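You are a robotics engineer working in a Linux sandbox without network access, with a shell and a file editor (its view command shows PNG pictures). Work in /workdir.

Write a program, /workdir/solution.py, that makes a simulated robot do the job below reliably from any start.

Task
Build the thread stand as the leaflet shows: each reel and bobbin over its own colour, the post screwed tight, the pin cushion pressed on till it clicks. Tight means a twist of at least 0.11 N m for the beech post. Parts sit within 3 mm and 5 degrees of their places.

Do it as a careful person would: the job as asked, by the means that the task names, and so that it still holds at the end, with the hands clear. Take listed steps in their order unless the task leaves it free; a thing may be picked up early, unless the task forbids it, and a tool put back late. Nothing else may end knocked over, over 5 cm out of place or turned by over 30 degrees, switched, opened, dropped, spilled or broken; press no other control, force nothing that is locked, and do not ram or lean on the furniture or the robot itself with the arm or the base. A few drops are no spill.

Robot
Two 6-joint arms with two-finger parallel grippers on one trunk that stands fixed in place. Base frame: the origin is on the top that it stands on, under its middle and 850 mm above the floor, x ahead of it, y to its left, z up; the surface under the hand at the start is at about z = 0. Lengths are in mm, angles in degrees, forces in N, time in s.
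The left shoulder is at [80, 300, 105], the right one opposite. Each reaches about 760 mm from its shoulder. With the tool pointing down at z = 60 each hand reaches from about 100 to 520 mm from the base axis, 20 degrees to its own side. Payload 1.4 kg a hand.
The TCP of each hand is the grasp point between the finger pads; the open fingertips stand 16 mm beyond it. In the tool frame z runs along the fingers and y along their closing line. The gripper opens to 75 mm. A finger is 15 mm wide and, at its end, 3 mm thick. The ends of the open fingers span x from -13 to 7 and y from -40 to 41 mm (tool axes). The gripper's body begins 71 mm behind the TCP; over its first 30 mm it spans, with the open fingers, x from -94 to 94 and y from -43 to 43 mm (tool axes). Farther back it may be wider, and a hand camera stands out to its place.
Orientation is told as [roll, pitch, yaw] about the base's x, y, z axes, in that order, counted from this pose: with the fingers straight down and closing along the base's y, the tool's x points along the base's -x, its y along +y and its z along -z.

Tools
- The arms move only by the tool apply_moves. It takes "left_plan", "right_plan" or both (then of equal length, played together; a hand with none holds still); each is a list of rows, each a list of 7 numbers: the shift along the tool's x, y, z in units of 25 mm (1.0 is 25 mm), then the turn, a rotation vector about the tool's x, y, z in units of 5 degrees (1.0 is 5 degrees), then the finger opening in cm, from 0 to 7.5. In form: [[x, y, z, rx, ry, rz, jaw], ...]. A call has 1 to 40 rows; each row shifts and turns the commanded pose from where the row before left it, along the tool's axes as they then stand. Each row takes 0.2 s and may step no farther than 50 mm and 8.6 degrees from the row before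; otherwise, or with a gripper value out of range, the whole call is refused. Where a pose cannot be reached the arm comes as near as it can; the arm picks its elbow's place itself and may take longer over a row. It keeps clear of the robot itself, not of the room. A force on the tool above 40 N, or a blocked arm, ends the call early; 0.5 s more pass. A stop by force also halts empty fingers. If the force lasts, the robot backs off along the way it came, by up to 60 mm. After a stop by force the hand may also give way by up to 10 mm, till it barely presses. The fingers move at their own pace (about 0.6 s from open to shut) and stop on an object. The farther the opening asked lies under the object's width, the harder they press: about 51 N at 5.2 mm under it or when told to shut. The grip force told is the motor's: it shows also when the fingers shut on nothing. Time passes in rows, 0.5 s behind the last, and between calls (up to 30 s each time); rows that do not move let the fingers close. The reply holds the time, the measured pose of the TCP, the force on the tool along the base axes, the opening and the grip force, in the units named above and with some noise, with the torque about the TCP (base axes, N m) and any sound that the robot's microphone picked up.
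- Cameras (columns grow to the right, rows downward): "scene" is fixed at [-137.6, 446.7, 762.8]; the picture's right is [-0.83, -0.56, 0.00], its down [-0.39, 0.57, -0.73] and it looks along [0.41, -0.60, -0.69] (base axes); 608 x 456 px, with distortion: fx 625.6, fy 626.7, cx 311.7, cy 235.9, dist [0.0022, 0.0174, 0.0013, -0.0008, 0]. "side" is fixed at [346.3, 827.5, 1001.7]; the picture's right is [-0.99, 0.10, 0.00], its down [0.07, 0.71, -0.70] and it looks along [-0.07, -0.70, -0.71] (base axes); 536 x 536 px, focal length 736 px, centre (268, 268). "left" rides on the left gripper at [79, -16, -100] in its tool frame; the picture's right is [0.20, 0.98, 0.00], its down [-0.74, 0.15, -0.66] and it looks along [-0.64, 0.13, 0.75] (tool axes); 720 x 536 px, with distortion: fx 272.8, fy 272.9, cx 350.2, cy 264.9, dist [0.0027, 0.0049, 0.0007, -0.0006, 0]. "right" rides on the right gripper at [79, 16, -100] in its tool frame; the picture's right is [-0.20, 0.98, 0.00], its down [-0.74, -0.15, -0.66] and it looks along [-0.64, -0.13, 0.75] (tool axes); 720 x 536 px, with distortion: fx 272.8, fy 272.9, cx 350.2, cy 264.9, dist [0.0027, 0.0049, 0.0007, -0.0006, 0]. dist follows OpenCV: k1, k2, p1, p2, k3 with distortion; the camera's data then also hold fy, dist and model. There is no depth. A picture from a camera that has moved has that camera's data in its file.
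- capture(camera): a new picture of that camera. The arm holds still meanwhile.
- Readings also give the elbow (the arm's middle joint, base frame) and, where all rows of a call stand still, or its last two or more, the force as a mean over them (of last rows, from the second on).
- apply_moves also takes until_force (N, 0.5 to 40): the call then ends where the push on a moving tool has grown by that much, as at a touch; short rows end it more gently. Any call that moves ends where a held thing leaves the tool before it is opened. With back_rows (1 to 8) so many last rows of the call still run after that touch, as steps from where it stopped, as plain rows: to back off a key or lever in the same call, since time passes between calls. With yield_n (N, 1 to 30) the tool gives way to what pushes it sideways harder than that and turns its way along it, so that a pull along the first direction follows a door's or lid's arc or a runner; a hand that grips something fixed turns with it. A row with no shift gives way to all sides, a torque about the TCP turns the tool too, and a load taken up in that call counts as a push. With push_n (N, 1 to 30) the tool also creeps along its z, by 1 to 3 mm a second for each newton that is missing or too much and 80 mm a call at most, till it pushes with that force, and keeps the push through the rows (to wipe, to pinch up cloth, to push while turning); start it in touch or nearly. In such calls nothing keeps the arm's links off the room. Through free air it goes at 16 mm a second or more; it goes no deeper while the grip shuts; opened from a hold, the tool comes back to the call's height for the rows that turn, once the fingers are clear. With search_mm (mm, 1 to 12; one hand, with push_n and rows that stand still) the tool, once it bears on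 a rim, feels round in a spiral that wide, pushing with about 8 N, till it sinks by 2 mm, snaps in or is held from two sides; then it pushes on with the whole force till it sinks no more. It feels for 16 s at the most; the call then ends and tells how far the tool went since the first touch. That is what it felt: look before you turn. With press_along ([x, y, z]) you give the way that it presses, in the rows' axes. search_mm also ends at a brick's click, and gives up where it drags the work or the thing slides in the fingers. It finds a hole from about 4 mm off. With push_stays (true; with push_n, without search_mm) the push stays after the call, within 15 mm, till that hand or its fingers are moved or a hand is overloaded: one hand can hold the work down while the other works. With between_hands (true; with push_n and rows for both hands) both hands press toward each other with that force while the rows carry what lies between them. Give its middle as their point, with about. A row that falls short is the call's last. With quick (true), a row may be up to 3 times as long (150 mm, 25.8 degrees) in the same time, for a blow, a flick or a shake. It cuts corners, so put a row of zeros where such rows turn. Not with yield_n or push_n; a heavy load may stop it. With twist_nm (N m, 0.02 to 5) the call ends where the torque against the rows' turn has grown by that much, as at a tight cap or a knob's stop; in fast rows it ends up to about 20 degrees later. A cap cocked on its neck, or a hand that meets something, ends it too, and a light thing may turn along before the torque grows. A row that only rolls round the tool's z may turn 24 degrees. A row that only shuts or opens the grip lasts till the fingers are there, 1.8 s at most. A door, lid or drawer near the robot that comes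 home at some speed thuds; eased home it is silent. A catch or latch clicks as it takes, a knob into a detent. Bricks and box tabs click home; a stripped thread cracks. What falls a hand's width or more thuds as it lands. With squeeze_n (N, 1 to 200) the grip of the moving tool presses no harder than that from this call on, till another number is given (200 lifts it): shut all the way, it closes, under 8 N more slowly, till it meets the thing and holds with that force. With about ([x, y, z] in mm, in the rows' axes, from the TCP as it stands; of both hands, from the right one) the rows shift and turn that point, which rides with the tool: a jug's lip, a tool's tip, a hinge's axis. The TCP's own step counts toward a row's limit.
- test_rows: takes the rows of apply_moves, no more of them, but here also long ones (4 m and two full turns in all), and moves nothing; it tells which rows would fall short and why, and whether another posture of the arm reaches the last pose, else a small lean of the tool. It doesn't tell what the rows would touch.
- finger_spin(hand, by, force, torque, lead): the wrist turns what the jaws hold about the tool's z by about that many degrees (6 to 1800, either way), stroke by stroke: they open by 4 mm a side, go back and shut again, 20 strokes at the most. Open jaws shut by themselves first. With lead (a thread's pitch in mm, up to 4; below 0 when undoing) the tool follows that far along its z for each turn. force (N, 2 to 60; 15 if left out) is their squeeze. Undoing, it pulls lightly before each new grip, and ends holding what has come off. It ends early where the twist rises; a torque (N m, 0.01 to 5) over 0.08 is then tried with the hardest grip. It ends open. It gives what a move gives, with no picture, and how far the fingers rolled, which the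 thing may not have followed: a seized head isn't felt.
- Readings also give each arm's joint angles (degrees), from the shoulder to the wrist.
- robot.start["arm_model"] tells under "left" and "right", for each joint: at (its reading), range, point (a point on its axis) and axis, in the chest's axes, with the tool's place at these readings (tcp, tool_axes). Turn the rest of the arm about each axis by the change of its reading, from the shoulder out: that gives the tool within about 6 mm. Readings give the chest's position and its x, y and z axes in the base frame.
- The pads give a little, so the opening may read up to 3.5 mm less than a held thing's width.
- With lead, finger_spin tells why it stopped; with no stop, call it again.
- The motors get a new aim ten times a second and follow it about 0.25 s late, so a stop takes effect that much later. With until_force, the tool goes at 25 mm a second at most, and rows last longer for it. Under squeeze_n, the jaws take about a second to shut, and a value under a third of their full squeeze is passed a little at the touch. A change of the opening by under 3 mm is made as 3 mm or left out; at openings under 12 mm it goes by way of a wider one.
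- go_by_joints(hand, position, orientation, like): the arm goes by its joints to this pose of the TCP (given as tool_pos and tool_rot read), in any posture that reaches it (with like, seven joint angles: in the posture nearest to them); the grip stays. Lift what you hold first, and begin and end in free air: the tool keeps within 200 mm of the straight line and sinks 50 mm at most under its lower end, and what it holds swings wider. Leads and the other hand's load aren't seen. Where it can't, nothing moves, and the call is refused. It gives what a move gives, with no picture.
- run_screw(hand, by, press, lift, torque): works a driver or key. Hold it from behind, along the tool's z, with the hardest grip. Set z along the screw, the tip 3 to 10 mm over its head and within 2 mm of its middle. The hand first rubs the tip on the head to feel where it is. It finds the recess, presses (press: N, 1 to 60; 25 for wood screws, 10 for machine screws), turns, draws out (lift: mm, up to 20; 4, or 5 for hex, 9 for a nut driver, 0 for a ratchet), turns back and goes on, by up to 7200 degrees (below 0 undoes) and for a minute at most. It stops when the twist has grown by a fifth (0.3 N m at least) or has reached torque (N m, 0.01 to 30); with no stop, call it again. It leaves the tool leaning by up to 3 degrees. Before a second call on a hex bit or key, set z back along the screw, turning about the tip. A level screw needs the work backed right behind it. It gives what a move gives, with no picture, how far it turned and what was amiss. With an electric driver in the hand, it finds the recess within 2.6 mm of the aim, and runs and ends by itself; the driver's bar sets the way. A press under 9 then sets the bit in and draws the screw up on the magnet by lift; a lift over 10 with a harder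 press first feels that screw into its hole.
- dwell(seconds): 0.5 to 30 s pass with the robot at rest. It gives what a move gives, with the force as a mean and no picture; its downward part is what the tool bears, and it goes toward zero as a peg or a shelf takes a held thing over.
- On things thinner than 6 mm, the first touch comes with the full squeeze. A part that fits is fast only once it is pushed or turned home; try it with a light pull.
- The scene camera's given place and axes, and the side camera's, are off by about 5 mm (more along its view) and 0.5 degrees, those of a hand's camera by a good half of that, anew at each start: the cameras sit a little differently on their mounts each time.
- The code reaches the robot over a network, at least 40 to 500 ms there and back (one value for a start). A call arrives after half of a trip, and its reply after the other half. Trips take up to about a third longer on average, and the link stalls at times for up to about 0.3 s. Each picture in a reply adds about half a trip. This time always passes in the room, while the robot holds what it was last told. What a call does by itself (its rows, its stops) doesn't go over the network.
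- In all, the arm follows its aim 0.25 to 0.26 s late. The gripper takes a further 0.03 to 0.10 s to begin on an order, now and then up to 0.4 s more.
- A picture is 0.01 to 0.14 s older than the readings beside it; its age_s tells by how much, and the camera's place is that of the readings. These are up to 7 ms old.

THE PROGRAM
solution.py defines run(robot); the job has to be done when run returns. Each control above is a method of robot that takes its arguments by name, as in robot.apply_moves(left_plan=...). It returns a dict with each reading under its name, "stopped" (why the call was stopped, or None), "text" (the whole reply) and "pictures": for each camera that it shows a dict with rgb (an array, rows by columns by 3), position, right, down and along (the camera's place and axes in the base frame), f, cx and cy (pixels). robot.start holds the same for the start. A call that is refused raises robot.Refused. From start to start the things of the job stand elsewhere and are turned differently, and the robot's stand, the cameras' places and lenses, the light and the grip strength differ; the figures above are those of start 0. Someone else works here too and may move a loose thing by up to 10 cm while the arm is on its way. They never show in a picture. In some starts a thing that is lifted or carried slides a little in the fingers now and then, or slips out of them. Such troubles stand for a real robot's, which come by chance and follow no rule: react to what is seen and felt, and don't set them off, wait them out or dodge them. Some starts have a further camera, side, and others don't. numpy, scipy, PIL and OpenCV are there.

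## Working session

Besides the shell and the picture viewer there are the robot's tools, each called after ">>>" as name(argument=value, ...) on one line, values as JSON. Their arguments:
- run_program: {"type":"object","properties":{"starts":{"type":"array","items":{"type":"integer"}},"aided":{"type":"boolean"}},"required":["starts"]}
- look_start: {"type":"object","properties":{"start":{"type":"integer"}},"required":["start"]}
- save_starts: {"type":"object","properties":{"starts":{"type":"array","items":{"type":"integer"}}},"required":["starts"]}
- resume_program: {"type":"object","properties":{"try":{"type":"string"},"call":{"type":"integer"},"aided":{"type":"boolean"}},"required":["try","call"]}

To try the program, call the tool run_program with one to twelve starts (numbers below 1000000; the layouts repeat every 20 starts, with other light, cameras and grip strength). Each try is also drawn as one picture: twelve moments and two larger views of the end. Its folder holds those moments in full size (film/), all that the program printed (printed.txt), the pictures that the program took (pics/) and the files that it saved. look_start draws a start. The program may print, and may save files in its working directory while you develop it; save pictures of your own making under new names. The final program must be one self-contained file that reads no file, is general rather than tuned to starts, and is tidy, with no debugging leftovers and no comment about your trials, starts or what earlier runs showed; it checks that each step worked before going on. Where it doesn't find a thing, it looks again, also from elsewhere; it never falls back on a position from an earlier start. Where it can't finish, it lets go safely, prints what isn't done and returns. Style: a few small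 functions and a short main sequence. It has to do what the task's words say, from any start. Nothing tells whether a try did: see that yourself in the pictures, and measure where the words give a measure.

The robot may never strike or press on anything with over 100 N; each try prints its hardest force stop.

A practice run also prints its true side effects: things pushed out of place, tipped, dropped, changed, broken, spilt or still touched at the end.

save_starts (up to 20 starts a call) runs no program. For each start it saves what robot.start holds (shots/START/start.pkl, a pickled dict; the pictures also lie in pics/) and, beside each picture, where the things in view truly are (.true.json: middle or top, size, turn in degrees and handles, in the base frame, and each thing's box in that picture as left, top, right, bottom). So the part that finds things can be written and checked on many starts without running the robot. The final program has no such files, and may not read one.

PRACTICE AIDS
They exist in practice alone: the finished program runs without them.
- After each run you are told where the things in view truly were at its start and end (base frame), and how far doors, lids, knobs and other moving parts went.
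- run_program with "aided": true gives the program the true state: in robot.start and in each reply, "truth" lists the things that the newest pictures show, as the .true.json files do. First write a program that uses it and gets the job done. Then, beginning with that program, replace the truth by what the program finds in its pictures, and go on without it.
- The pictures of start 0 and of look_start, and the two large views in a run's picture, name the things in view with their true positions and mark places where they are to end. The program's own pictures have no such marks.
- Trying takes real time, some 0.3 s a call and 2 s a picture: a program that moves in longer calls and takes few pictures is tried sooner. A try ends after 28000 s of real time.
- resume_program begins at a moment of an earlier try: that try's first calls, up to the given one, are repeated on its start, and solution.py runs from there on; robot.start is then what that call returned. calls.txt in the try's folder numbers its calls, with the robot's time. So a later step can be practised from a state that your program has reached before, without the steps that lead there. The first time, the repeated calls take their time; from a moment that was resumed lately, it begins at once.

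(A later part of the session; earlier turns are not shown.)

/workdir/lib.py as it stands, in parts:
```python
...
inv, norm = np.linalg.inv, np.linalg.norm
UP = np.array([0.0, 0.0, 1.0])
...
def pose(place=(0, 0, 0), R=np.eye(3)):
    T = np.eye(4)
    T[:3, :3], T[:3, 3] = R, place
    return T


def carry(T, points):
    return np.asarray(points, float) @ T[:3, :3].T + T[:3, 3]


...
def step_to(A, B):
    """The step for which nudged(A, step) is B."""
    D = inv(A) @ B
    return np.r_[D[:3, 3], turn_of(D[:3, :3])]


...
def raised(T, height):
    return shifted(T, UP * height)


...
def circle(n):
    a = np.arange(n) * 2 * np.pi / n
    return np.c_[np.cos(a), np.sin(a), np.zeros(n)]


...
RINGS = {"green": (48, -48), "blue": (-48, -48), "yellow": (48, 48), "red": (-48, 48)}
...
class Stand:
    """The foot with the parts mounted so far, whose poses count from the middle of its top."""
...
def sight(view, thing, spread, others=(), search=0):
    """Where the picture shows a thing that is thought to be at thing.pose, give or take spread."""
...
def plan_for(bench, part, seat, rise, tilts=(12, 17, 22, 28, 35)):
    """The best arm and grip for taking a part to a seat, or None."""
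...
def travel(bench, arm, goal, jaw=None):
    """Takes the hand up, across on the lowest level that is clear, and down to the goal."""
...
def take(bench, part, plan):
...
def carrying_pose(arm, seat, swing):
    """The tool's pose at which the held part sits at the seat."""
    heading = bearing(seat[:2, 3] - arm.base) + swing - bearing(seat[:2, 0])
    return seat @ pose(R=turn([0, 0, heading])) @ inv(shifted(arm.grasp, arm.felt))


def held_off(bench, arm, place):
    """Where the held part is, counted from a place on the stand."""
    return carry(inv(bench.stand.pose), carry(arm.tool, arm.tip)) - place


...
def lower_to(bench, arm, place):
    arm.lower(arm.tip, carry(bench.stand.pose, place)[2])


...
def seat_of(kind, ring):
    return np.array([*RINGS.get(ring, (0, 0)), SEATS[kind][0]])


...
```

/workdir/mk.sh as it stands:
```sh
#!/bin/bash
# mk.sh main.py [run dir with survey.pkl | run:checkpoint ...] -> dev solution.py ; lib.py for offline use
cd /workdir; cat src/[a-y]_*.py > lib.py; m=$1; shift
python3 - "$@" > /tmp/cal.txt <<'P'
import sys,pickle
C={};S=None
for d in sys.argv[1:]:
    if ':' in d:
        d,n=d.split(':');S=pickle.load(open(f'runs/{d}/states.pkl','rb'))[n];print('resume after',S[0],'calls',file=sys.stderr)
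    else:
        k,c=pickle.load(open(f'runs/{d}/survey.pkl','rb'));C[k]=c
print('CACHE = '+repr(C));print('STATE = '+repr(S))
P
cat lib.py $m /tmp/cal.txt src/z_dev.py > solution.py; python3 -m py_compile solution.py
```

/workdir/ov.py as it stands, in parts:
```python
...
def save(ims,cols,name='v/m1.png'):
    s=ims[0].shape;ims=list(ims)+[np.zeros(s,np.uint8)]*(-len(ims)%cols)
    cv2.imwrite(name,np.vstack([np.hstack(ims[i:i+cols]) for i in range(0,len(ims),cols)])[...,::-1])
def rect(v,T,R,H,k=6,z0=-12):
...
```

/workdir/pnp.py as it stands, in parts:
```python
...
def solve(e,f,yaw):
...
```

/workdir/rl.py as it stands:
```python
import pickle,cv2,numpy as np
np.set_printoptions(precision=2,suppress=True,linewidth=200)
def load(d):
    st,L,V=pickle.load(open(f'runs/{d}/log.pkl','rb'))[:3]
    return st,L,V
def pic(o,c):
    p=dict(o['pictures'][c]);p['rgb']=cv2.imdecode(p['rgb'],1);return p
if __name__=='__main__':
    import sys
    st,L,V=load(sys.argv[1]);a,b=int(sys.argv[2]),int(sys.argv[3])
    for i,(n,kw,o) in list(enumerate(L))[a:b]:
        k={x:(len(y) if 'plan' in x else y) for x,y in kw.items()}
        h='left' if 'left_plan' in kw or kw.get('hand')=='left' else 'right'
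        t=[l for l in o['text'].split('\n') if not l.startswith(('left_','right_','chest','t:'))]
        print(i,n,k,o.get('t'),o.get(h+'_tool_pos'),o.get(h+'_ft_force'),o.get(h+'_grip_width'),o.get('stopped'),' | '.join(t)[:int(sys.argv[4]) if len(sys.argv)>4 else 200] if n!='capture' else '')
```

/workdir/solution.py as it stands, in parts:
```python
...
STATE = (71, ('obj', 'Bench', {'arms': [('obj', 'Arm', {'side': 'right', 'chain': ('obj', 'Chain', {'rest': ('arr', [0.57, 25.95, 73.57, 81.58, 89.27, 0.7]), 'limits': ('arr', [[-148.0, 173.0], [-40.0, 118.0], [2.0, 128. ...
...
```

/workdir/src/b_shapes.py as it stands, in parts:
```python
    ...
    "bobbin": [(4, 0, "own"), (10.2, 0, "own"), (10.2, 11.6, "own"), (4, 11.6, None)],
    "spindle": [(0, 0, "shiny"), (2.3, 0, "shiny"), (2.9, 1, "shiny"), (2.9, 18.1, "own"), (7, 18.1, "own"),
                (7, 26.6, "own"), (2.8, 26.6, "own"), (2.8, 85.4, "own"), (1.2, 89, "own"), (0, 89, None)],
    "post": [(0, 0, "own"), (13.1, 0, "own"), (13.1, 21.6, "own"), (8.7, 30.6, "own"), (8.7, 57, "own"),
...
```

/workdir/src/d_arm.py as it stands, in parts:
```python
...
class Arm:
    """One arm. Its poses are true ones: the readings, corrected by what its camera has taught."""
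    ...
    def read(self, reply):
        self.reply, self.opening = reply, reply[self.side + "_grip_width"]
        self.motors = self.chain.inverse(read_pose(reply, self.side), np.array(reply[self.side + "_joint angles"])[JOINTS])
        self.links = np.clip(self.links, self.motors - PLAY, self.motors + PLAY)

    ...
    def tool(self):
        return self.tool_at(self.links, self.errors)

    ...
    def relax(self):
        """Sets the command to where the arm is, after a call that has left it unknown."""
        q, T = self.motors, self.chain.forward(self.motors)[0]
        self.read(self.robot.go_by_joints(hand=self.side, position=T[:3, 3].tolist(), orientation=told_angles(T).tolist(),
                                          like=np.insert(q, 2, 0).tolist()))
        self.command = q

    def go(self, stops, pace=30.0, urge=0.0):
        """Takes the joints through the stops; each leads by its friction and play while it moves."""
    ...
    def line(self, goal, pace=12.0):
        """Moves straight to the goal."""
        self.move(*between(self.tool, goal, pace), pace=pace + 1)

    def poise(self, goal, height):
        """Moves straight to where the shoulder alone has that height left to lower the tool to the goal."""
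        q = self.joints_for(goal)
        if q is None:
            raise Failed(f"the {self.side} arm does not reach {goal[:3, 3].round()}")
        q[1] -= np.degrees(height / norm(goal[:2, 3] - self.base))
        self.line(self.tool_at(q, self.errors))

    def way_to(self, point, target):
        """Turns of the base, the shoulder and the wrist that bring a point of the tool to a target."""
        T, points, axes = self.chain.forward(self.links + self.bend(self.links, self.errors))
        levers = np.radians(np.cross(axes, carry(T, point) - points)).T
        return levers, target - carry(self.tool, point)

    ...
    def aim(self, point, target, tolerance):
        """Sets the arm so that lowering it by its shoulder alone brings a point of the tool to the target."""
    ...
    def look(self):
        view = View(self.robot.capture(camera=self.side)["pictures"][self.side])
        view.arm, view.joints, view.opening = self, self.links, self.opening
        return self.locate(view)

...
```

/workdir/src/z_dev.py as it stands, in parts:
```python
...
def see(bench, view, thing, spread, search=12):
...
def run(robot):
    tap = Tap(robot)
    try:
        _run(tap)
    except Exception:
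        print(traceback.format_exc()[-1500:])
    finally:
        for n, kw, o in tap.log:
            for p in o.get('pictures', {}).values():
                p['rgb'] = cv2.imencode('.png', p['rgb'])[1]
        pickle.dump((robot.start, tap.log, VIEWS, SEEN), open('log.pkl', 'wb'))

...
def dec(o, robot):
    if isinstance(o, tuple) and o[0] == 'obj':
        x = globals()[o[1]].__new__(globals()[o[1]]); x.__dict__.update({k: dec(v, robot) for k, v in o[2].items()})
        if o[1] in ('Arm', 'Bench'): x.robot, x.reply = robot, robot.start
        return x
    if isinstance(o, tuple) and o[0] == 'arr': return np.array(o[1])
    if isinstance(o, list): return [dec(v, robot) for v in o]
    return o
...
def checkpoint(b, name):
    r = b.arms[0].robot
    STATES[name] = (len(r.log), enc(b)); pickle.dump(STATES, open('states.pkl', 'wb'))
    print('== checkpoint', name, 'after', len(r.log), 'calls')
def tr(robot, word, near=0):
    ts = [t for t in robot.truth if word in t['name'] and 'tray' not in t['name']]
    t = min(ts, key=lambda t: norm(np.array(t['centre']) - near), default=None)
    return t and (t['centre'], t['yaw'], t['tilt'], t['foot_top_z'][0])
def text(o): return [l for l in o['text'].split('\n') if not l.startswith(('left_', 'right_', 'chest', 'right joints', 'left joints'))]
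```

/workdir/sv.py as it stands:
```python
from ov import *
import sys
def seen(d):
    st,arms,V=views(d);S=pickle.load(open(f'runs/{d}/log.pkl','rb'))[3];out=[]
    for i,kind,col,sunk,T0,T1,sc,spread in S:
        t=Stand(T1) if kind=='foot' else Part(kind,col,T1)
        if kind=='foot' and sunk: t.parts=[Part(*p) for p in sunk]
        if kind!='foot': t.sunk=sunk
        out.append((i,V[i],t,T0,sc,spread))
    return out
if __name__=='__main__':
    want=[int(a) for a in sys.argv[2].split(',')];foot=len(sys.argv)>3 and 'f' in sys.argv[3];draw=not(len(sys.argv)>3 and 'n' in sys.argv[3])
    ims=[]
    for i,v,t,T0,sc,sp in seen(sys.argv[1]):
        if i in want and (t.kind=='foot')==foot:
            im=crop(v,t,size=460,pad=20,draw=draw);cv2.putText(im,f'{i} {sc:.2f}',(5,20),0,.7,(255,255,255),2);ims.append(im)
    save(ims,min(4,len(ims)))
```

>>> resume_program(try="012_start17", call=71, aided=true)

```text
start 17: the program ran to its end; ended at 529 s after 202 calls; force stops 0; side effects: ts pin1 is still touched; picture: runs/014_start17/film.png
truly, at the start (base frame, mm): stone stand foot middle [300.0, -50.0, 21.0], turned -90.0 degrees; brass spindle middle [345.0, 232.0, 53.0], turned -90.0 degrees; red cotton reel middle [335.0, -300.0, 25.0], turned -90.0 degrees; red machine bobbin middle [265.0, -250.0, 10.0], turned -90.0 degrees; brass spindle middle [345.0, 187.0, 53.0], turned -90.0 degrees; blue cotton reel middle [335.0, -198.0, 25.0], turned -90.0 degrees; blue machine bobbin middle [265.0, -352.0, 10.0], turned -90.0 degrees; brass spindle middle [345.0, 143.0, 53.0], turned -90.0 degrees; yellow cotton reel middle [335.0, -352.0, 25.0], turned -90.0 degrees; yellow machine bobbin middle [265.0, -199.0, 10.0], turned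 -90.0 degrees; brass spindle middle [345.0, 97.0, 53.0], turned -90.0 degrees; green cotton reel middle [335.0, -249.0, 25.0], turned -90.0 degrees; green machine bobbin middle [265.0, -301.0, 10.0], turned -90.0 degrees; beech post middle [268.0, 210.0, 58.0], turned -90.0 degrees; purple pin cushion middle [268.0, 125.0, 22.0], turned -90.0 degrees; reel tray middle [300.0, -275.0, 6.0], turned -90.0 degrees
truly, at the end (base frame, mm): stone stand foot middle [300.0, -50.0, 21.0], turned -90.0 degrees; brass spindle middle [345.0, 233.0, 53.0], turned -90.0 degrees; red cotton reel middle [335.0, -300.0, 25.0], turned -90.0 degrees; red machine bobbin middle [265.0, -250.0, 10.0], turned -90.0 degrees; brass spindle middle [251.0, -96.0, 83.0], turned -138.0 degrees; blue cotton reel middle [335.0, -198.0, 25.0], turned -90.0 degrees; blue machine bobbin middle [265.0, -352.0, 10.0], turned -90.0 degrees; brass spindle middle [348.0, -2.0, 54.0], turned -108.0 degrees; yellow cotton reel middle [335.0, -352.0, 25.0], turned -90.0 degrees; yellow machine bobbin middle [265.0, -199.0, 10.0], turned -90.0 degrees; brass spindle middle [348.0, -98.0, 54.0], turned -94.0 degrees; green cotton reel middle [335.0, -249.0, 25.0], turned -90.0 degrees; green machine bobbin middle [265.0, -301.0, 10.0], turned -90.0 degrees; beech post middle [300.0, -50.0, 83.0], turned -141.0 degrees; purple pin cushion middle [268.0, 125.0, 22.0], turned -90.0 degrees; reel tray middle [300.0, -275.0, 6.0], turned -90.0 degrees
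spindle green right (17, -12, 0)
lined [ 0.24 -0.23  1.98] 0.7
lowered [ 0.11 -0.17  1.83]
lined [0.31 0.36 2.76] 0.7
lowered [-1.27 -0.68 -4.32]
home [-1.44 -0.77  0.32] [-1.1, -0.3, 2.1]
confirm brass spindle [-0.62 -0.54  0.48 -0.06 -0.01  0.  ]
([348.0, -98.0, 54.0], -94.0, 0, 9.0) ([300.0, -50.0, 21.0], -90.0, 0, 0.0)
== checkpoint 2 after 47 calls
spindle yellow left (12, 0, 0)
lined [ 0.82 -0.68  1.93] 0.9
lowered [ 0.72 -0.67  1.91]
lined [-0.03  0.19  0.11] 0.4
lowered [-1.23  1.04 -5.34]
home [-0.66  0.61  0.2 ] [-1.1, 1.4, 2.0]
confirm brass spindle [ 0.42 -0.12 -0.3  -0.87 -1.24 -0.  ]
([348.0, -2.0, 54.0], -108.0, 0, 9.0) ([300.0, -50.0, 21.0], -90.0, 0, 0.0)
== checkpoint 3 after 86 calls
spindle blue left (12, 0, 0)
 see 104 brass spindle 0.46 54 [ 1.5  0.3  1.  -0.2  0. ]
lined [ 0.12  0.5  -2.06] 0.3
 see 106 brass spindle 0.48 45 [ 0.7 -0.   0.5 -0.1  0. ]
lowered [ 0.44 -0.12 -1.57]
 see 132 brass spindle 0.49 49 [ 0.  -0.1 -0.2 -0.1 -0. ]
 see 143 brass spindle 0.52 49 [ 0.1 -0.  -0.  -0.1 -0. ]
 see 154 brass spindle 0.5 49 [ 0.  -0.  -0.1 -0.1 -0. ]
lined [-0.82  1.02 -1.47] 0.4
 see 156 brass spindle 0.48 46 [ 0.  -0.  -0.1 -0.  -0. ]
lowered [-0.79  0.96 -1.79]
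 see 171 brass spindle 0.55 58 [-0.2 -0.2 -0.1 -0.1  0. ]
 see 182 brass spindle 0.51 59 [ 0.1  0.1  0.   0.  -0. ]
 see 186 brass spindle 0.49 58 [ 0.3  0.1 -0.  -0.  -0. ]
 see 190 brass spindle 0.51 59 [ 0.2  0.1 -0.2  0.1 -0. ]
lined [ 0.77 -0.97  3.77] 0.9
 see 192 brass spindle 0.57 59 [ 0.3  0.  -0.3  0.  -0. ]
lowered [ 0.8  -0.79  3.4 ]
 see 198 brass spindle 0.47 60 [ 0.  -0.1 -0.1  0.   0. ]
lined [ 0.13 -0.08 -0.79] 0.3
 see 200 brass spindle 0.53 57 [-0.  -0.  -0.1 -0.   0. ]
lowered [-0.07 -0.22 -1.28]
Traceback (most recent call last):
  File "solution.py", line 1246, in run
    _run(tap)
    ~~~~^^^^^
  File "solution.py", line 1183, in run
    mount(b, kind, ring)
    ~~~~~^^^^^^^^^^^^^^^
  File "solution.py", line 1167, in mount
    start_on(bench, part, plan, seat)
    ~~~~~~~~^^^^^^^^^^^^^^^^^^^^^^^^^
  File "solution.py", line 1103, in start_on
    raise Failed(f"the {part.name} does not go on")
<run_path>.Failed: the brass spindle does not go on
```

```bash
cd /workdir && python3 - <<'E'
import pickle
S=pickle.load(open('/workdir/runs/014_start17/log.pkl','rb'))[3]
print([(s[0],round(s[6],2)) for s in S if s[1]=='spindle'])
E
python3 sv.py 014_start17 89,91,96,98,104,106,190,200
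```

```text
[(2, np.float64(0.92)), (4, np.float64(0.95)), (8, np.float64(0.93)), (11, np.float64(0.85)), (14, np.float64(0.86)), (19, np.float64(0.82)), (22, np.float64(0.83)), (24, np.float64(0.78)), (26, np.float64(0.83)), (29, np.float64(0.87)), (32, np.float64(0.82)), (36, np.float64(0.85)), (39, np.float64(0.86)), (41, np.float64(0.81)), (46, np.float64(0.81)), (50, np.float64(0.92)), (52, np.float64(0.86)), (56, np.float64(0.82)), (58, np.float64(0.78)), (70, np.float64(0.75)), (72, np.float64(0.71)), (75, np.float64(0.78)), (78, np.float64(0.7)), (80, np.float64(0.88)), (85, np.float64(0.83)), (88, np.float64(0.91)), (90, np.float64(0.9)), (94, np.float64(0.8)), (97, np.float64(0.81)), (104, np.float64(0.46)), (106, np.float64(0.48)), (109, np.float64(0.78)), (121, np.float64(0.6)), (132, np.float64(0.49)), (143, np.float64(0.52)), (154, np.float64(0.5)), (156, np.float64(0.48)), (159, np.float64(0.75)), (171, np.float64(0.55)), (182, np.float64(0.51)), (186, np.float64(0.49)), (190, np.float64(0.51)), (192, np.float64(0.57)), (195, np.float64(0.76)), (198, np.float64(0.47)), (200, np.float64(0.53))]
```

```bash
cd /workdir && python3 sv.py 014_start17 90,94,97,104,106,109,190,200; python3 rl.py 014_start17 96 124 10 | cut -c1-120
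```

```text
96 apply_moves {'left_plan': 20} 404.2 [251.0, -96.9, 104.0] [0.3, -0.4, 2.0] 4.4 None left joint
97 capture {'camera': 'left'} None None None None None 
98 apply_moves {'left_plan': 2} 406.2 [255.1, -94.1, 91.5] [1.3, -4.6, 1.8] 4.6 None left joint
99 apply_moves {'left_plan': 2} 407.4 [252.9, -96.1, 90.1] [0.7, -1.1, 1.2] 4.6 None left joint
100 apply_moves {'left_plan': 2} 408.7 [252.8, -96.3, 89.9] [1.3, -2.7, 1.6] 4.6 None left joint
101 apply_moves {'left_plan': 2} 409.9 [252.8, -97.4, 89.6] [1.4, -2.1, 1.7] 4.6 None left joint
102 apply_moves {'left_plan': 2} 411.1 [252.4, -95.9, 86.6] [1.9, -1.7, 1.4] 4.6 None left joint
103 apply_moves {'left_plan': 2} 412.3 [252.3, -96.1, 86.8] [0.1, 0.0, -0.8] 4.6 None left joint
104 capture {'camera': 'left'} None None None None None 
105 apply_moves {'left_plan': 2} 414.4 [252.6, -95.8, 86.2] [0.1, -0.4, 0.5] 4.6 None left joint
106 capture {'camera': 'left'} None None None None None 
107 apply_moves {'left_plan': 3} 416.6 [251.4, -93.6, 98.4] [-2.0, 3.3, -1.1] 4.6 None left joint
108 apply_moves {'left_plan': 3} 418.4 [252.3, -94.5, 104.6] [-1.5, 4.0, -2.2] 4.6 None left joint
109 capture {'camera': 'left'} None None None None None 
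110 apply_moves {'left_plan': 2} 420.5 [251.4, -96.8, 91.1] [2.7, -4.6, 0.6] 4.6 None left joint
111 apply_moves {'left_plan': 2} 421.7 [251.5, -97.6, 88.5] [1.0, -0.5, 1.1] 4.6 None left joint
112 apply_moves {'left_plan': 2} 422.9 [251.4, -97.8, 88.5] [1.9, -0.8, -0.6] 4.6 None left joint
113 apply_moves {'left_plan': 2} 424.2 [252.4, -97.1, 88.4] [-0.9, 2.2, -0.9] 4.6 None left joint
114 apply_moves {'left_plan': 2} 425.4 [251.6, -97.4, 88.4] [-1.1, 2.3, -1.7] 4.6 None left joint
115 apply_moves {'left_plan': 2} 426.7 [251.6, -97.4, 88.5] [-1.5, 2.6, -2.5] 4.6 None left joint
116 apply_moves {'left_plan': 2} 427.9 [251.6, -97.5, 88.7] [0.4, 1.8, -0.9] 4.6 None left joint
117 apply_moves {'left_plan': 2} 429.1 [252.1, -97.2, 88.5] [-1.3, 1.1, -1.3] 4.6 None left joint
118 apply_moves {'left_plan': 2} 430.4 [251.6, -97.4, 88.5] [0.1, -0.4, 0.7] 4.6 None left joint
119 apply_moves {'left_plan': 2} 431.6 [251.4, -97.5, 88.4] [-0.3, 0.7, -0.1] 4.6 None left joint
120 apply_moves {'left_plan': 2} 432.9 [251.7, -97.4, 88.6] [-0.9, 1.7, -1.6] 4.6 None left joint
121 capture {'camera': 'left'} None None None None None 
122 apply_moves {'left_plan': 2} 434.8 [253.2, -96.9, 88.6] [-0.5, -0.6, 0.5] 4.6 None left joint
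123 apply_moves {'left_plan': 2} 436.1 [253.2, -96.9, 88.5] [0.6, -0.4, -0.1] 4.6 None left joint
```

View /workdir/v/m1.png

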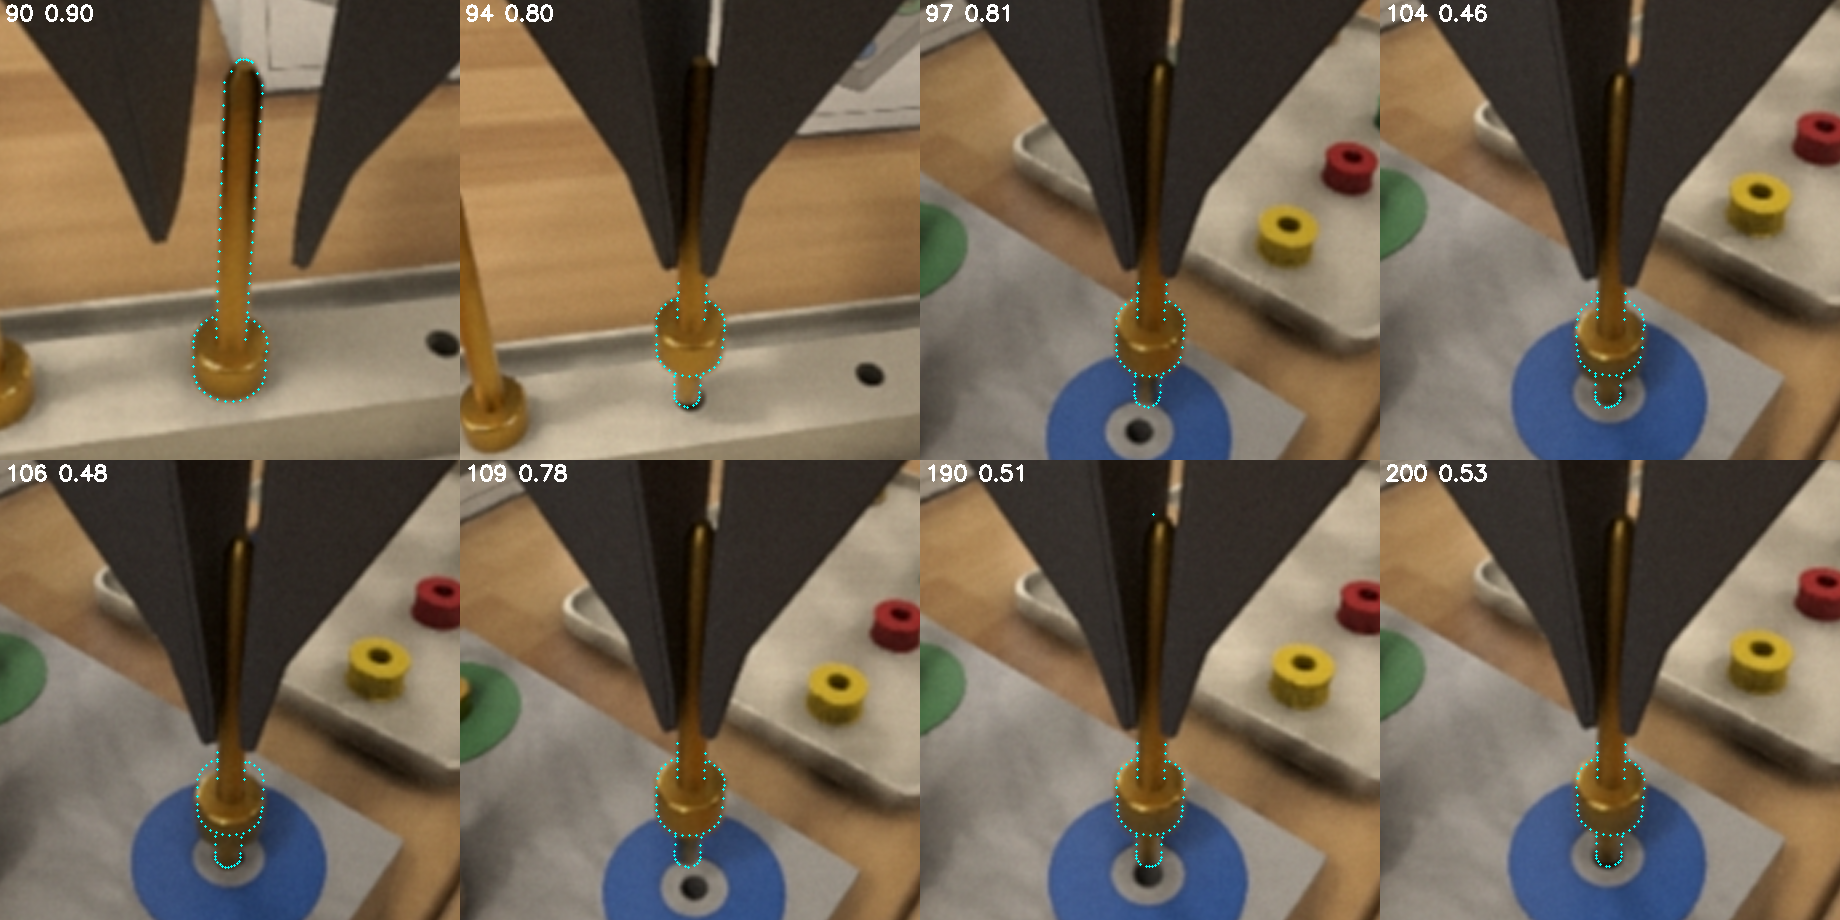

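```bash
cd /workdir && cat > t.py <<'E'
from sv import *
S=seen('014_start17')
def get(i,k): return [x for x in S if x[0]==i and x[2].kind==k][0]
for hov,near,hand,touch,ring in ((2,4,8,26,'green'),(50,52,56,72,'yellow')):
    _,vt,f,*_=get(touch,'foot');seat=np.r_[RINGS[ring],0]
    _,vh,t,T0,*_=get(hand,'spindle');g0=inv(vh.gripper.pose)@T0;g1=inv(vh.gripper.pose)@t.pose
    rel=lambda g: carry(inv(f.pose),(vt.gripper.pose@g)[:3,3])-seat
    print('g0',rel(g0),'g1',rel(g1),'last',rel(inv(vt.gripper.pose)@get(touch,'spindle')[2].pose))
    for i in(hov,near):
        _,v,t,T0,*_=get(i,'spindle');T1=t.pose
        for sp in([9,9,9,.01,.01,.01],[9,9,9,3,3,.01]):
            t.pose=pose(T1[:3,3]);s=sight(v,t,sp);t.pose=s.pose;s=sight(v,t,sp);print('  ',i,T1[:3,3],T1[:2,2]*57.3,'->',s.pose[:3,3],s.pose[:2,2]*57.3,np.sqrt(np.diag(inv(s.weight[:3,:3]))))
for i,ring in((46,'green'),(85,'yellow')):
    _,v,f,*_=get(i,'foot');t=get(i,'spindle')[2];seat=np.r_[RINGS[ring],-18]
    f=Stand(f.pose);f.pose=sight(v,f,[3,3,3,1,1,1],[t,get(i,'foot')[2]]).pose
    for sp in([9,9,9,.01,.01,.01],[9,9,9,3,3,.01]):
        t.pose=f.pose@pose(seat);s=sight(v,t,sp);print(i,step_to(t.pose,s.pose))
ims=[]
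for i in (4,52,46,85):
    _,v,t,*_=get(i,'spindle');ims.append(rect(v,t.pose,12,95,k=9,z0=10))
save(ims,4)
E
python3 t.py
```

```text
g0 [ 0.85 -0.21  0.64] g1 [ 0.72 -0.04  0.46] last [ 0.11 -0.17  1.83]
   2 [342.83  95.42   8.96] [ 0.24 -0.04] -> [342.65  95.12   9.58] [ 0. -0.] [0.66 0.42 0.95]
   2 [342.83  95.42   8.96] [ 0.24 -0.04] -> [342.13  95.07  10.72] [-0.32 -0.46] [0.64 0.41 0.94]
   4 [341.86  94.45   9.02] [ 0.24 -0.08] -> [341.76  94.22   9.3 ] [ 0. -0.] [0.48 0.32 0.49]
   4 [341.86  94.45   9.02] [ 0.24 -0.08] -> [340.9   93.95  11.54] [-1.81 -1.5 ] [0.44 0.29 0.45]
g0 [ 1.35 -0.7   1.36] g1 [ 1.11 -0.89  1.67] last [ 0.72 -0.67  1.91]
   50 [342.2  139.77   8.76] [0.05 0.02] -> [341.81 139.95   9.52] [-0.  0.] [0.86 0.33 1.48]
   50 [342.2  139.77   8.76] [0.05 0.02] -> [341.14 140.15  11.44] [-0.76  0.31] [0.76 0.29 1.27]
   52 [341.8  139.66   8.86] [0.02 0.07] -> [342.59 139.4    7.68] [-0.  0.] [0.92 0.36 1.25]
   52 [341.8  139.66   8.86] [0.02 0.07] -> [342.43 139.42   9.84] [-3.33  1.31] [0.66 0.26 0.86]
46 [-1.19 -0.84  0.6   0.   -0.    0.  ]
46 [-1.97 -1.21  2.19  0.45 -0.85  0.  ]
85 [-1.17  0.88  2.06 -0.    0.   -0.  ]
85 [ 0.5  -0.32 -0.11 -1.13 -1.62 -0.  ]Traceback (most recent call last):
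  File "/workdir/t.py", line 20, in <module>
    _,v,t,*_=get(i,'spindle');ims.append(rect(v,t.pose,12,95,k=9,z0=10))
                                         ~~~~^^^^^^^^^^^^^^^^^^^^^^^^^^
  File "/workdir/ov.py", line 39, in rect
    y=int((H-zz)*k);im[y,::(3 if zz%10==0 else 8)]=(0,255,255)
                    ~~^^^^^^^^^^^^^^^^^^^^^^^^^^^^
IndexError: index 945 is out of bounds for axis 0 with size 765
```

View /workdir/v/m1.png

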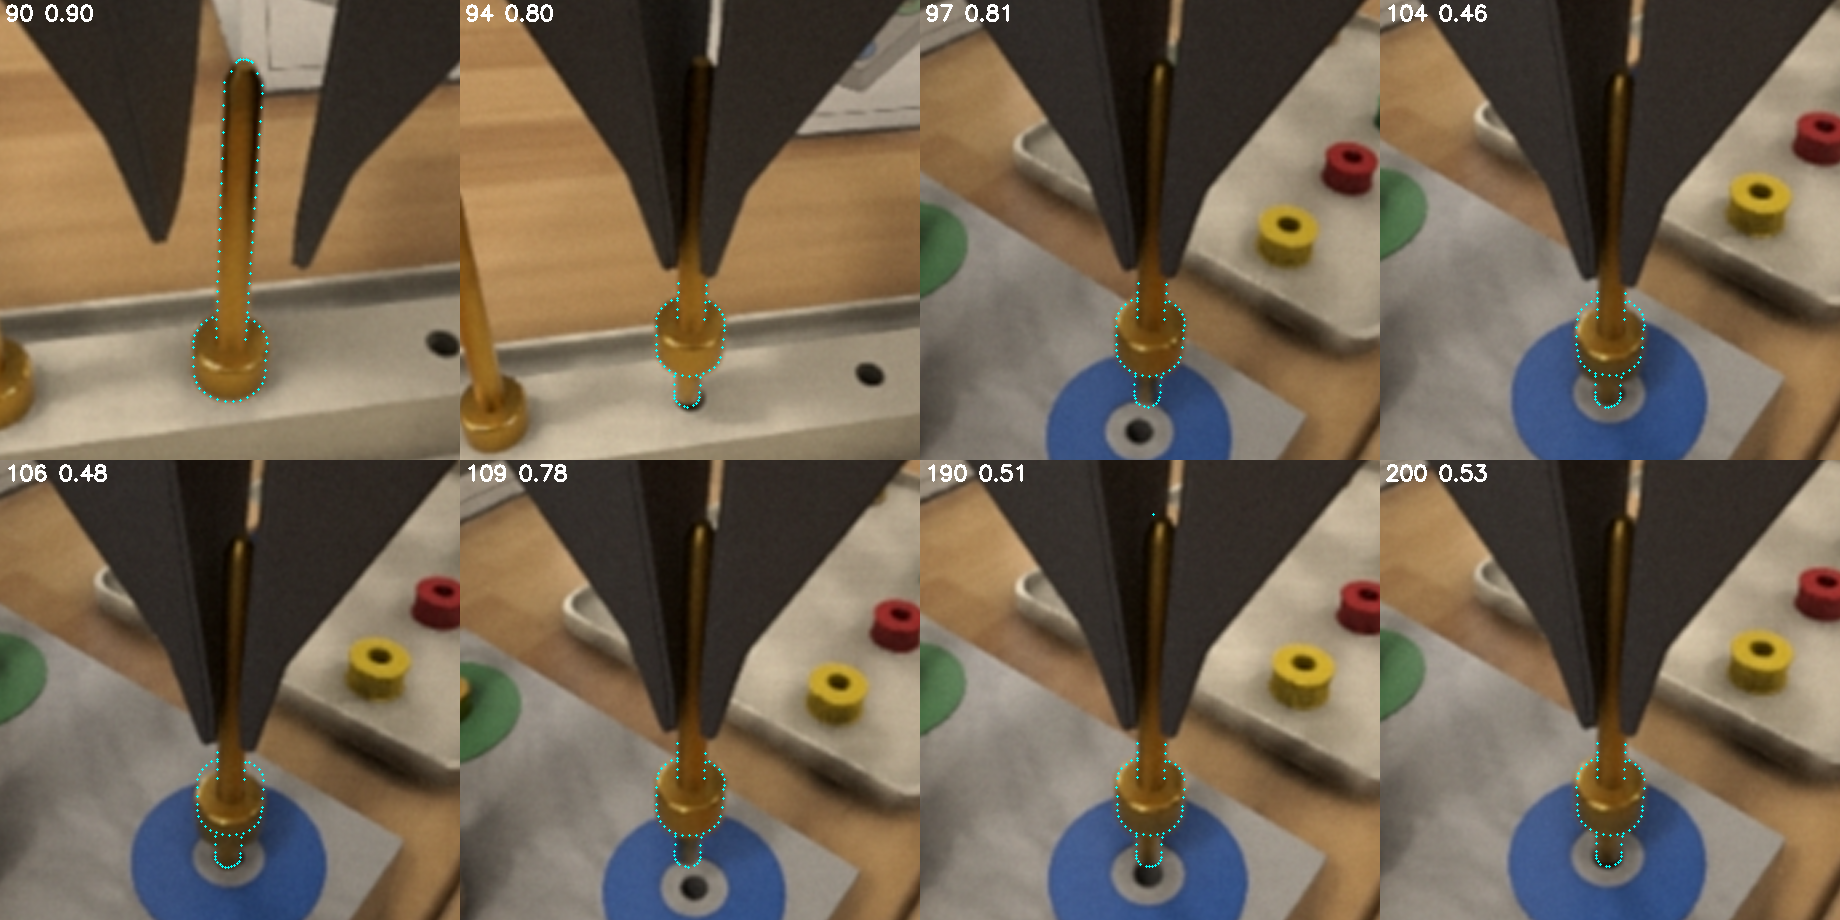

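```bash
cd /workdir && sed -i 's/(2.9, 18.1, "own"), (7, 18.1, "own"),/(2.9, 18.1, "own"), (7.15, 18.1, "own"),/; s/(7, 26.6, "own"), (2.8, 26.6/(7.15, 26.6, "own"), (2.8, 26.6/' src/b_shapes.py && cat > x8.py <<'E'
VERBOSE = False
def run(robot):
    b = dec(STATE[1], robot)
    for a in b.arms: a.felt = None
    seat = seat_of('spindle', 'blue'); entry = seat + UP * 18
    part = sorted([p for p in b.parts if p.kind == 'spindle'], key=lambda p: p.pose[1, 3])[1]
    plan = plan_for(b, part, b.stand.pose @ pose(seat), 36); arm = plan.arm; print(arm.side, plan[1:])
    take(b, part, plan)
    checkpoint(b, 'held')
    for off, n, r in (((2.5, 0), 5, 4), ((0, 2.5), 5, 4), ((-2, -2), 5, 4), ((3, -2), 5, 5), ((-2.5, 1), 3, 4), ((0, -2), 8, 3)):
        e = entry + [*off, 0]
        over = lambda h: carrying_pose(arm, b.stand.pose @ pose(e + UP * h), plan.place_swing)
        travel(b, arm, over(18)); see(b, arm.look(), b.stand, [3, 3, 2, 1, 1, 1])
        arm.poise(over(0), 9); arm.aim(arm.tip, carry(b.stand.pose, e), 0.8); p0 = held_off(b, arm, entry)
        lower_to(b, arm, entry - UP * 2); p1 = held_off(b, arm, entry); t = arm.reply['t']
        arm.read(robot.apply_moves(**{arm.side + '_plan': [[0.0] * 7] * 2}, push_n=n, search_mm=r, press_along=(-UP @ arm.tool[:3, :3]).tolist()))
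        print(off, p0, p1, '->', held_off(b, arm, entry), round(arm.reply['t'] - t), arm.reply['stopped'], text(arm.reply)[1:], tr(robot, 'foot')[:2])
        arm.relax()
        arm.line(raised(arm.tool, 10 - held_off(b, arm, entry)[2]))
E
./mk.sh x8.py 012_start17:1
```

```text
resume after 71 calls
```

>>> resume_program(try="012_start17", call=71, aided=true)

```text
start 17: the program ran to its end; ended at 457 s after 60 calls; force stops 0; side effects: ts pin2 is still touched; picture: runs/015_start17/film.png
truly, at the start (base frame, mm): stone stand foot middle [300.0, -50.0, 21.0], turned -90.0 degrees; brass spindle middle [345.0, 232.0, 53.0], turned -90.0 degrees; red cotton reel middle [335.0, -300.0, 25.0], turned -90.0 degrees; red machine bobbin middle [265.0, -250.0, 10.0], turned -90.0 degrees; brass spindle middle [345.0, 187.0, 53.0], turned -90.0 degrees; blue cotton reel middle [335.0, -198.0, 25.0], turned -90.0 degrees; blue machine bobbin middle [265.0, -352.0, 10.0], turned -90.0 degrees; brass spindle middle [345.0, 143.0, 53.0], turned -90.0 degrees; yellow cotton reel middle [335.0, -352.0, 25.0], turned -90.0 degrees; yellow machine bobbin middle [265.0, -199.0, 10.0], turned -90.0 degrees; brass spindle middle [345.0, 97.0, 53.0], turned -90.0 degrees; green cotton reel middle [335.0, -249.0, 25.0], turned -90.0 degrees; green machine bobbin middle [265.0, -301.0, 10.0], turned -90.0 degrees; beech post middle [268.0, 210.0, 58.0], turned -90.0 degrees; purple pin cushion middle [268.0, 125.0, 22.0], turned -90.0 degrees; reel tray middle [300.0, -275.0, 6.0], turned -90.0 degrees
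truly, at the end (base frame, mm): stone stand foot middle [300.0, -50.0, 21.0], turned -90.0 degrees; brass spindle middle [345.0, 233.0, 53.0], turned -90.0 degrees; red cotton reel middle [335.0, -300.0, 25.0], turned -90.0 degrees; red machine bobbin middle [265.0, -250.0, 10.0], turned -90.0 degrees; brass spindle middle [345.0, 188.0, 53.0], turned -90.0 degrees; blue cotton reel middle [335.0, -198.0, 25.0], turned -90.0 degrees; blue machine bobbin middle [265.0, -352.0, 10.0], turned -90.0 degrees; brass spindle middle [252.0, -100.0, 80.0], turned -130.0 degrees; yellow cotton reel middle [335.0, -352.0, 25.0], turned -90.0 degrees; yellow machine bobbin middle [265.0, -199.0, 10.0], turned -90.0 degrees; brass spindle middle [345.0, 98.0, 53.0], turned -90.0 degrees; green cotton reel middle [335.0, -249.0, 25.0], turned -90.0 degrees; green machine bobbin middle [265.0, -301.0, 10.0], turned -90.0 degrees; beech post middle [300.0, -50.0, 83.0], turned -141.0 degrees; purple pin cushion middle [268.0, 125.0, 22.0], turned -90.0 degrees; reel tray middle [300.0, -275.0, 6.0], turned -90.0 degrees
left (12, 0, 0)
== checkpoint held after 10 calls
(2.5, 0) [ 2.58 -0.77  2.57] [ 2.53 -0.7   0.96] -> [ 3.11 -1.16  0.45] 18 None ['the left tool went since the first touch: [-0.2, 0.7, 0.0]'] ([300.0, -50.0, 21.0], -90.0)
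(0, 2.5) [-0.2   2.27  2.74] [-0.31  2.48 -0.57] -> [  0.21   1.83 -17.03] 18 None ['the left tool went since the first touch: [-0.5, -0.1, 0.1]'] ([300.0, -50.0, 21.0], -90.0)
(-2, -2) [-2.23 -2.8   6.  ] [-2.42 -2.27  1.29] -> [-0.46 -2.29  0.83] 18 None ['the left tool went since the first touch: [-0.9, -0.2, 0.0]'] ([300.0, -50.0, 21.0], -90.0)
(3, -2) [ 3.44 -1.99  3.3 ] [ 3.28 -1.66  1.58] -> [ 4.3  -0.99  0.72] 18 None ['the left tool went since the first touch: [-2.0, 0.5, -0.1]'] ([300.0, -50.0, 21.0], -90.0)
(-2.5, 1) [-2.14  0.33  3.54] [-2.6   1.21  0.73] -> [ -1.75   0.5  -16.61] 18 stopped in row 2 (left hand): it sank and bears again, or is held from two sides; the commanded pose is now the measured one ['the left tool went since the first touch: [0.7, -2.0, -17.7]', 'stopped in row 2 (left hand): it sank and bears again, or is held from two sides; the commanded pose is now the measured one'] ([300.0, -50.0, 21.0], -90.0)
(0, -2) [ 0.19 -2.85  5.74] [-0.09 -2.12  0.62] -> [-0.02 -3.39 -0.13] 18 None ['the left tool went since the first touch: [0.1, 0.2, -0.1]'] ([300.0, -50.0, 21.0], -90.0)
```

```bash
cd /workdir && cat >> src/z_dev.py <<'E'
SENDS = []
_send = Arm.send
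def send(self, commands, *a, **k):
    m0, c0 = self.motors, self.command
    _send(self, commands, *a, **k)
    SENDS.append((len(self.robot.log) - 1, self.side, m0, c0, self.command, self.motors, self.tool, len(commands)))
Arm.send = send
E
sed -i 's/pickle.dump((robot.start, tap.log, VIEWS, SEEN)/pickle.dump((robot.start, tap.log, VIEWS, SEEN, SENDS)/' src/z_dev.py
cat > x8.py <<'E'
VERBOSE = False
def slide(arm, target, joint, over, extra):
    levers, miss = arm.way_to(arm.tip, target)
    miss[:2] *= 1 + over / norm(miss[:2])
    joints = [0, 1, joint]; change = np.zeros(6)
    change[joints] = np.linalg.solve(levers[:, joints], miss)
    radial = abs(change[joint]) * norm(levers[:2, joint])
    change[joint] += np.sign(change[joint]) * extra * min(radial / 2, 1)
    arm.go([arm.links + change], pace=2)
def run(robot):
    b = dec(STATE[1], robot); arm = b.arms[1]
    part = sorted([p for p in b.parts if p.kind == 'spindle'], key=lambda p: p.pose[1, 3])[1]; arm.held = part
    seat = seat_of('spindle', 'blue'); entry = seat + UP * 18
    rng = np.random.default_rng(0)
    for i in range(12):
        e = entry + 2.5 * circle(6)[i % 6]; joint = 3
        over = lambda h: carrying_pose(arm, b.stand.pose @ pose(e + UP * h), 0)
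        travel(b, arm, over(20))
        if i % 4 == 0: see(b, arm.look(), b.stand, [3, 3, 2, 1, 1, 1])
        arm.poise(over(0), 9); arm.aim(arm.tip, carry(b.stand.pose, e), 0.7); p0 = held_off(b, arm, entry)
        lower_to(b, arm, entry - UP * 4); P = [held_off(b, arm, entry)]
        for k in range(4):
            if P[-1][2] < -1.5: break
            slide(arm, carry(b.stand.pose, entry - UP * (3 if i < 6 else 5)), joint, 0.5, 0.3 + 0.2 * k); P.append(held_off(b, arm, entry))
        print(i, p0.round(1), *[p.round(1) for p in P], tr(robot, 'foot')[:2])
        arm.line(raised(arm.tool, 10 - held_off(b, arm, entry)[2]))
E
./mk.sh x8.py 015_start17:held; grep -n . runs/015_start17/calls.txt | sed -n '1,2p;68,84p'
```

```text
1:1 1.5 s apply_moves
2:2 4.2 s apply_moves
68:68 266.4 s finger_spin
69:69 267.4 s go_by_joints
70:70 269.1 s apply_moves
71:71 269.4 s capture
72:72 271.9 s apply_moves
73:73 276.4 s apply_moves
74:74 280.5 s apply_moves
75:75 280.9 s capture
76:76 283.1 s apply_moves
77:77 283.4 s capture
78:78 285.1 s apply_moves
79:79 286.5 s apply_moves
80:80 288.1 s apply_moves
81:81 288.4 s capture
82:82 291.3 s apply_moves
83:83 295.9 s apply_moves
84:84 296.3 s captureresume after 10 calls
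```

>>> resume_program(try="015_start17", call=81, aided=true)

```text
start 17: the program ran to its end; ended at 477 s after 125 calls; force stops 0; side effects: ts pin2 is still touched; picture: runs/016_start17/film.png
truly, at the start (base frame, mm): stone stand foot middle [300.0, -50.0, 21.0], turned -90.0 degrees; brass spindle middle [345.0, 232.0, 53.0], turned -90.0 degrees; red cotton reel middle [335.0, -300.0, 25.0], turned -90.0 degrees; red machine bobbin middle [265.0, -250.0, 10.0], turned -90.0 degrees; brass spindle middle [345.0, 187.0, 53.0], turned -90.0 degrees; blue cotton reel middle [335.0, -198.0, 25.0], turned -90.0 degrees; blue machine bobbin middle [265.0, -352.0, 10.0], turned -90.0 degrees; brass spindle middle [345.0, 143.0, 53.0], turned -90.0 degrees; yellow cotton reel middle [335.0, -352.0, 25.0], turned -90.0 degrees; yellow machine bobbin middle [265.0, -199.0, 10.0], turned -90.0 degrees; brass spindle middle [345.0, 97.0, 53.0], turned -90.0 degrees; green cotton reel middle [335.0, -249.0, 25.0], turned -90.0 degrees; green machine bobbin middle [265.0, -301.0, 10.0], turned -90.0 degrees; beech post middle [268.0, 210.0, 58.0], turned -90.0 degrees; purple pin cushion middle [268.0, 125.0, 22.0], turned -90.0 degrees; reel tray middle [300.0, -275.0, 6.0], turned -90.0 degrees
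truly, at the end (base frame, mm): stone stand foot middle [300.0, -50.0, 21.0], turned -90.0 degrees; brass spindle middle [345.0, 233.0, 53.0], turned -90.0 degrees; red cotton reel middle [335.0, -300.0, 25.0], turned -90.0 degrees; red machine bobbin middle [265.0, -250.0, 10.0], turned -90.0 degrees; brass spindle middle [345.0, 188.0, 53.0], turned -90.0 degrees; blue cotton reel middle [335.0, -198.0, 25.0], turned -90.0 degrees; blue machine bobbin middle [265.0, -352.0, 10.0], turned -90.0 degrees; brass spindle middle [251.0, -99.0, 79.0], turned -129.0 degrees; yellow cotton reel middle [335.0, -352.0, 25.0], turned -90.0 degrees; yellow machine bobbin middle [265.0, -199.0, 10.0], turned -90.0 degrees; brass spindle middle [345.0, 98.0, 53.0], turned -90.0 degrees; green cotton reel middle [335.0, -249.0, 25.0], turned -90.0 degrees; green machine bobbin middle [265.0, -301.0, 10.0], turned -90.0 degrees; beech post middle [300.0, -50.0, 83.0], turned -141.0 degrees; purple pin cushion middle [268.0, 125.0, 22.0], turned -90.0 degrees; reel tray middle [300.0, -275.0, 6.0], turned -90.0 degrees
0 [ 2.7 -0.3  3.4] [2.3 0.5 1. ] [1.6 0.1 0.9] [1.5 0.  1. ] [1.4 0.  1. ] [1.3 0.  1. ] ([300.0, -50.0, 21.0], -90.0)
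1 [1.9 1.2 3.9] [1.4 1.1 0.9] [-0.6 -0.2  0.7] [-0.6  0.   0.9] [-0.5 -0.   0.9] [-0.4 -0.1  0.9] ([300.0, -50.0, 21.0], -90.0)
2 [-0.7  1.8  2. ] [-1.   2.   0.2] [-0.8 -0.3  0.3] [-0.8 -0.2  0. ] [-0.9 -0.2  0. ] [-0.9 -0.2 -0.1] ([300.0, -50.0, 21.0], -90.0)
3 [-2.9  1.2 -7.7] [-2.4  0.4 -5.2] ([300.0, -50.0, 21.0], -90.0)
4 [-0.8 -3.5  5.4] [-1.5 -2.2  0.8] [-1.1 -1.8  0.8] [-0.8 -1.8  0.8] [-0.9 -1.9  0.8] [-1.  -1.8  0.9] ([300.0, -50.0, 21.0], -90.0)
5 [ 1.6 -2.8  2.9] [ 1.4 -2.2  1.7] [ 0.3 -1.5  0.9] [ 0.3 -1.4  0.7] [ 0.4 -1.3  0.8] [ 0.3 -1.3  0.9] ([300.0, -50.0, 21.0], -90.0)
6 [ 2.9 -0.6  1.7] [ 2.8 -0.4  0.8] [ 0.9 -1.1  0.8] [ 0.9 -1.   0.8] [ 0.9 -1.   0.7] [ 0.6 -1.2  0.8] ([300.0, -50.0, 21.0], -90.0)
7 [ 0.5  3.2 -3. ] [ 0.4  3.3 -3.4] ([300.0, -50.0, 21.0], -90.0)
8 [-0.5  1.7  2.9] [-0.2  1.2  0.9] [ 0.2 -0.8  0.6] [ 0.2 -0.8  0.7] [ 0.2 -0.8  0.7] [ 0.2 -0.7  0.7] ([300.0, -50.0, 21.0], -90.0)
9 [-2.2 -0.6  3.1] [-2.  -1.2  0.7] [-1.5 -1.   0.6] [-1.4 -1.   0.6] [-1.4 -1.1  0.7] [-1.4 -1.1  0.7] ([300.0, -50.0, 21.0], -90.0)
10 [-1.3 -2.6  1.5] [-1.4 -2.4  0.7] [-0.8 -2.   0.5] [-0.8 -2.   0.5] [-0.6 -1.9  0.5] [-0.5 -1.9  0.4] ([300.0, -50.0, 21.0], -90.0)
11 [ 1.2 -2.2  2.2] [ 1.7 -3.4  1.6] [ 0.6 -1.   0.5] [ 0.5 -1.1  0.4] [ 0.6 -1.1  0.4] [ 0.6 -1.   0.5] ([300.0, -50.0, 21.0], -90.0)
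```

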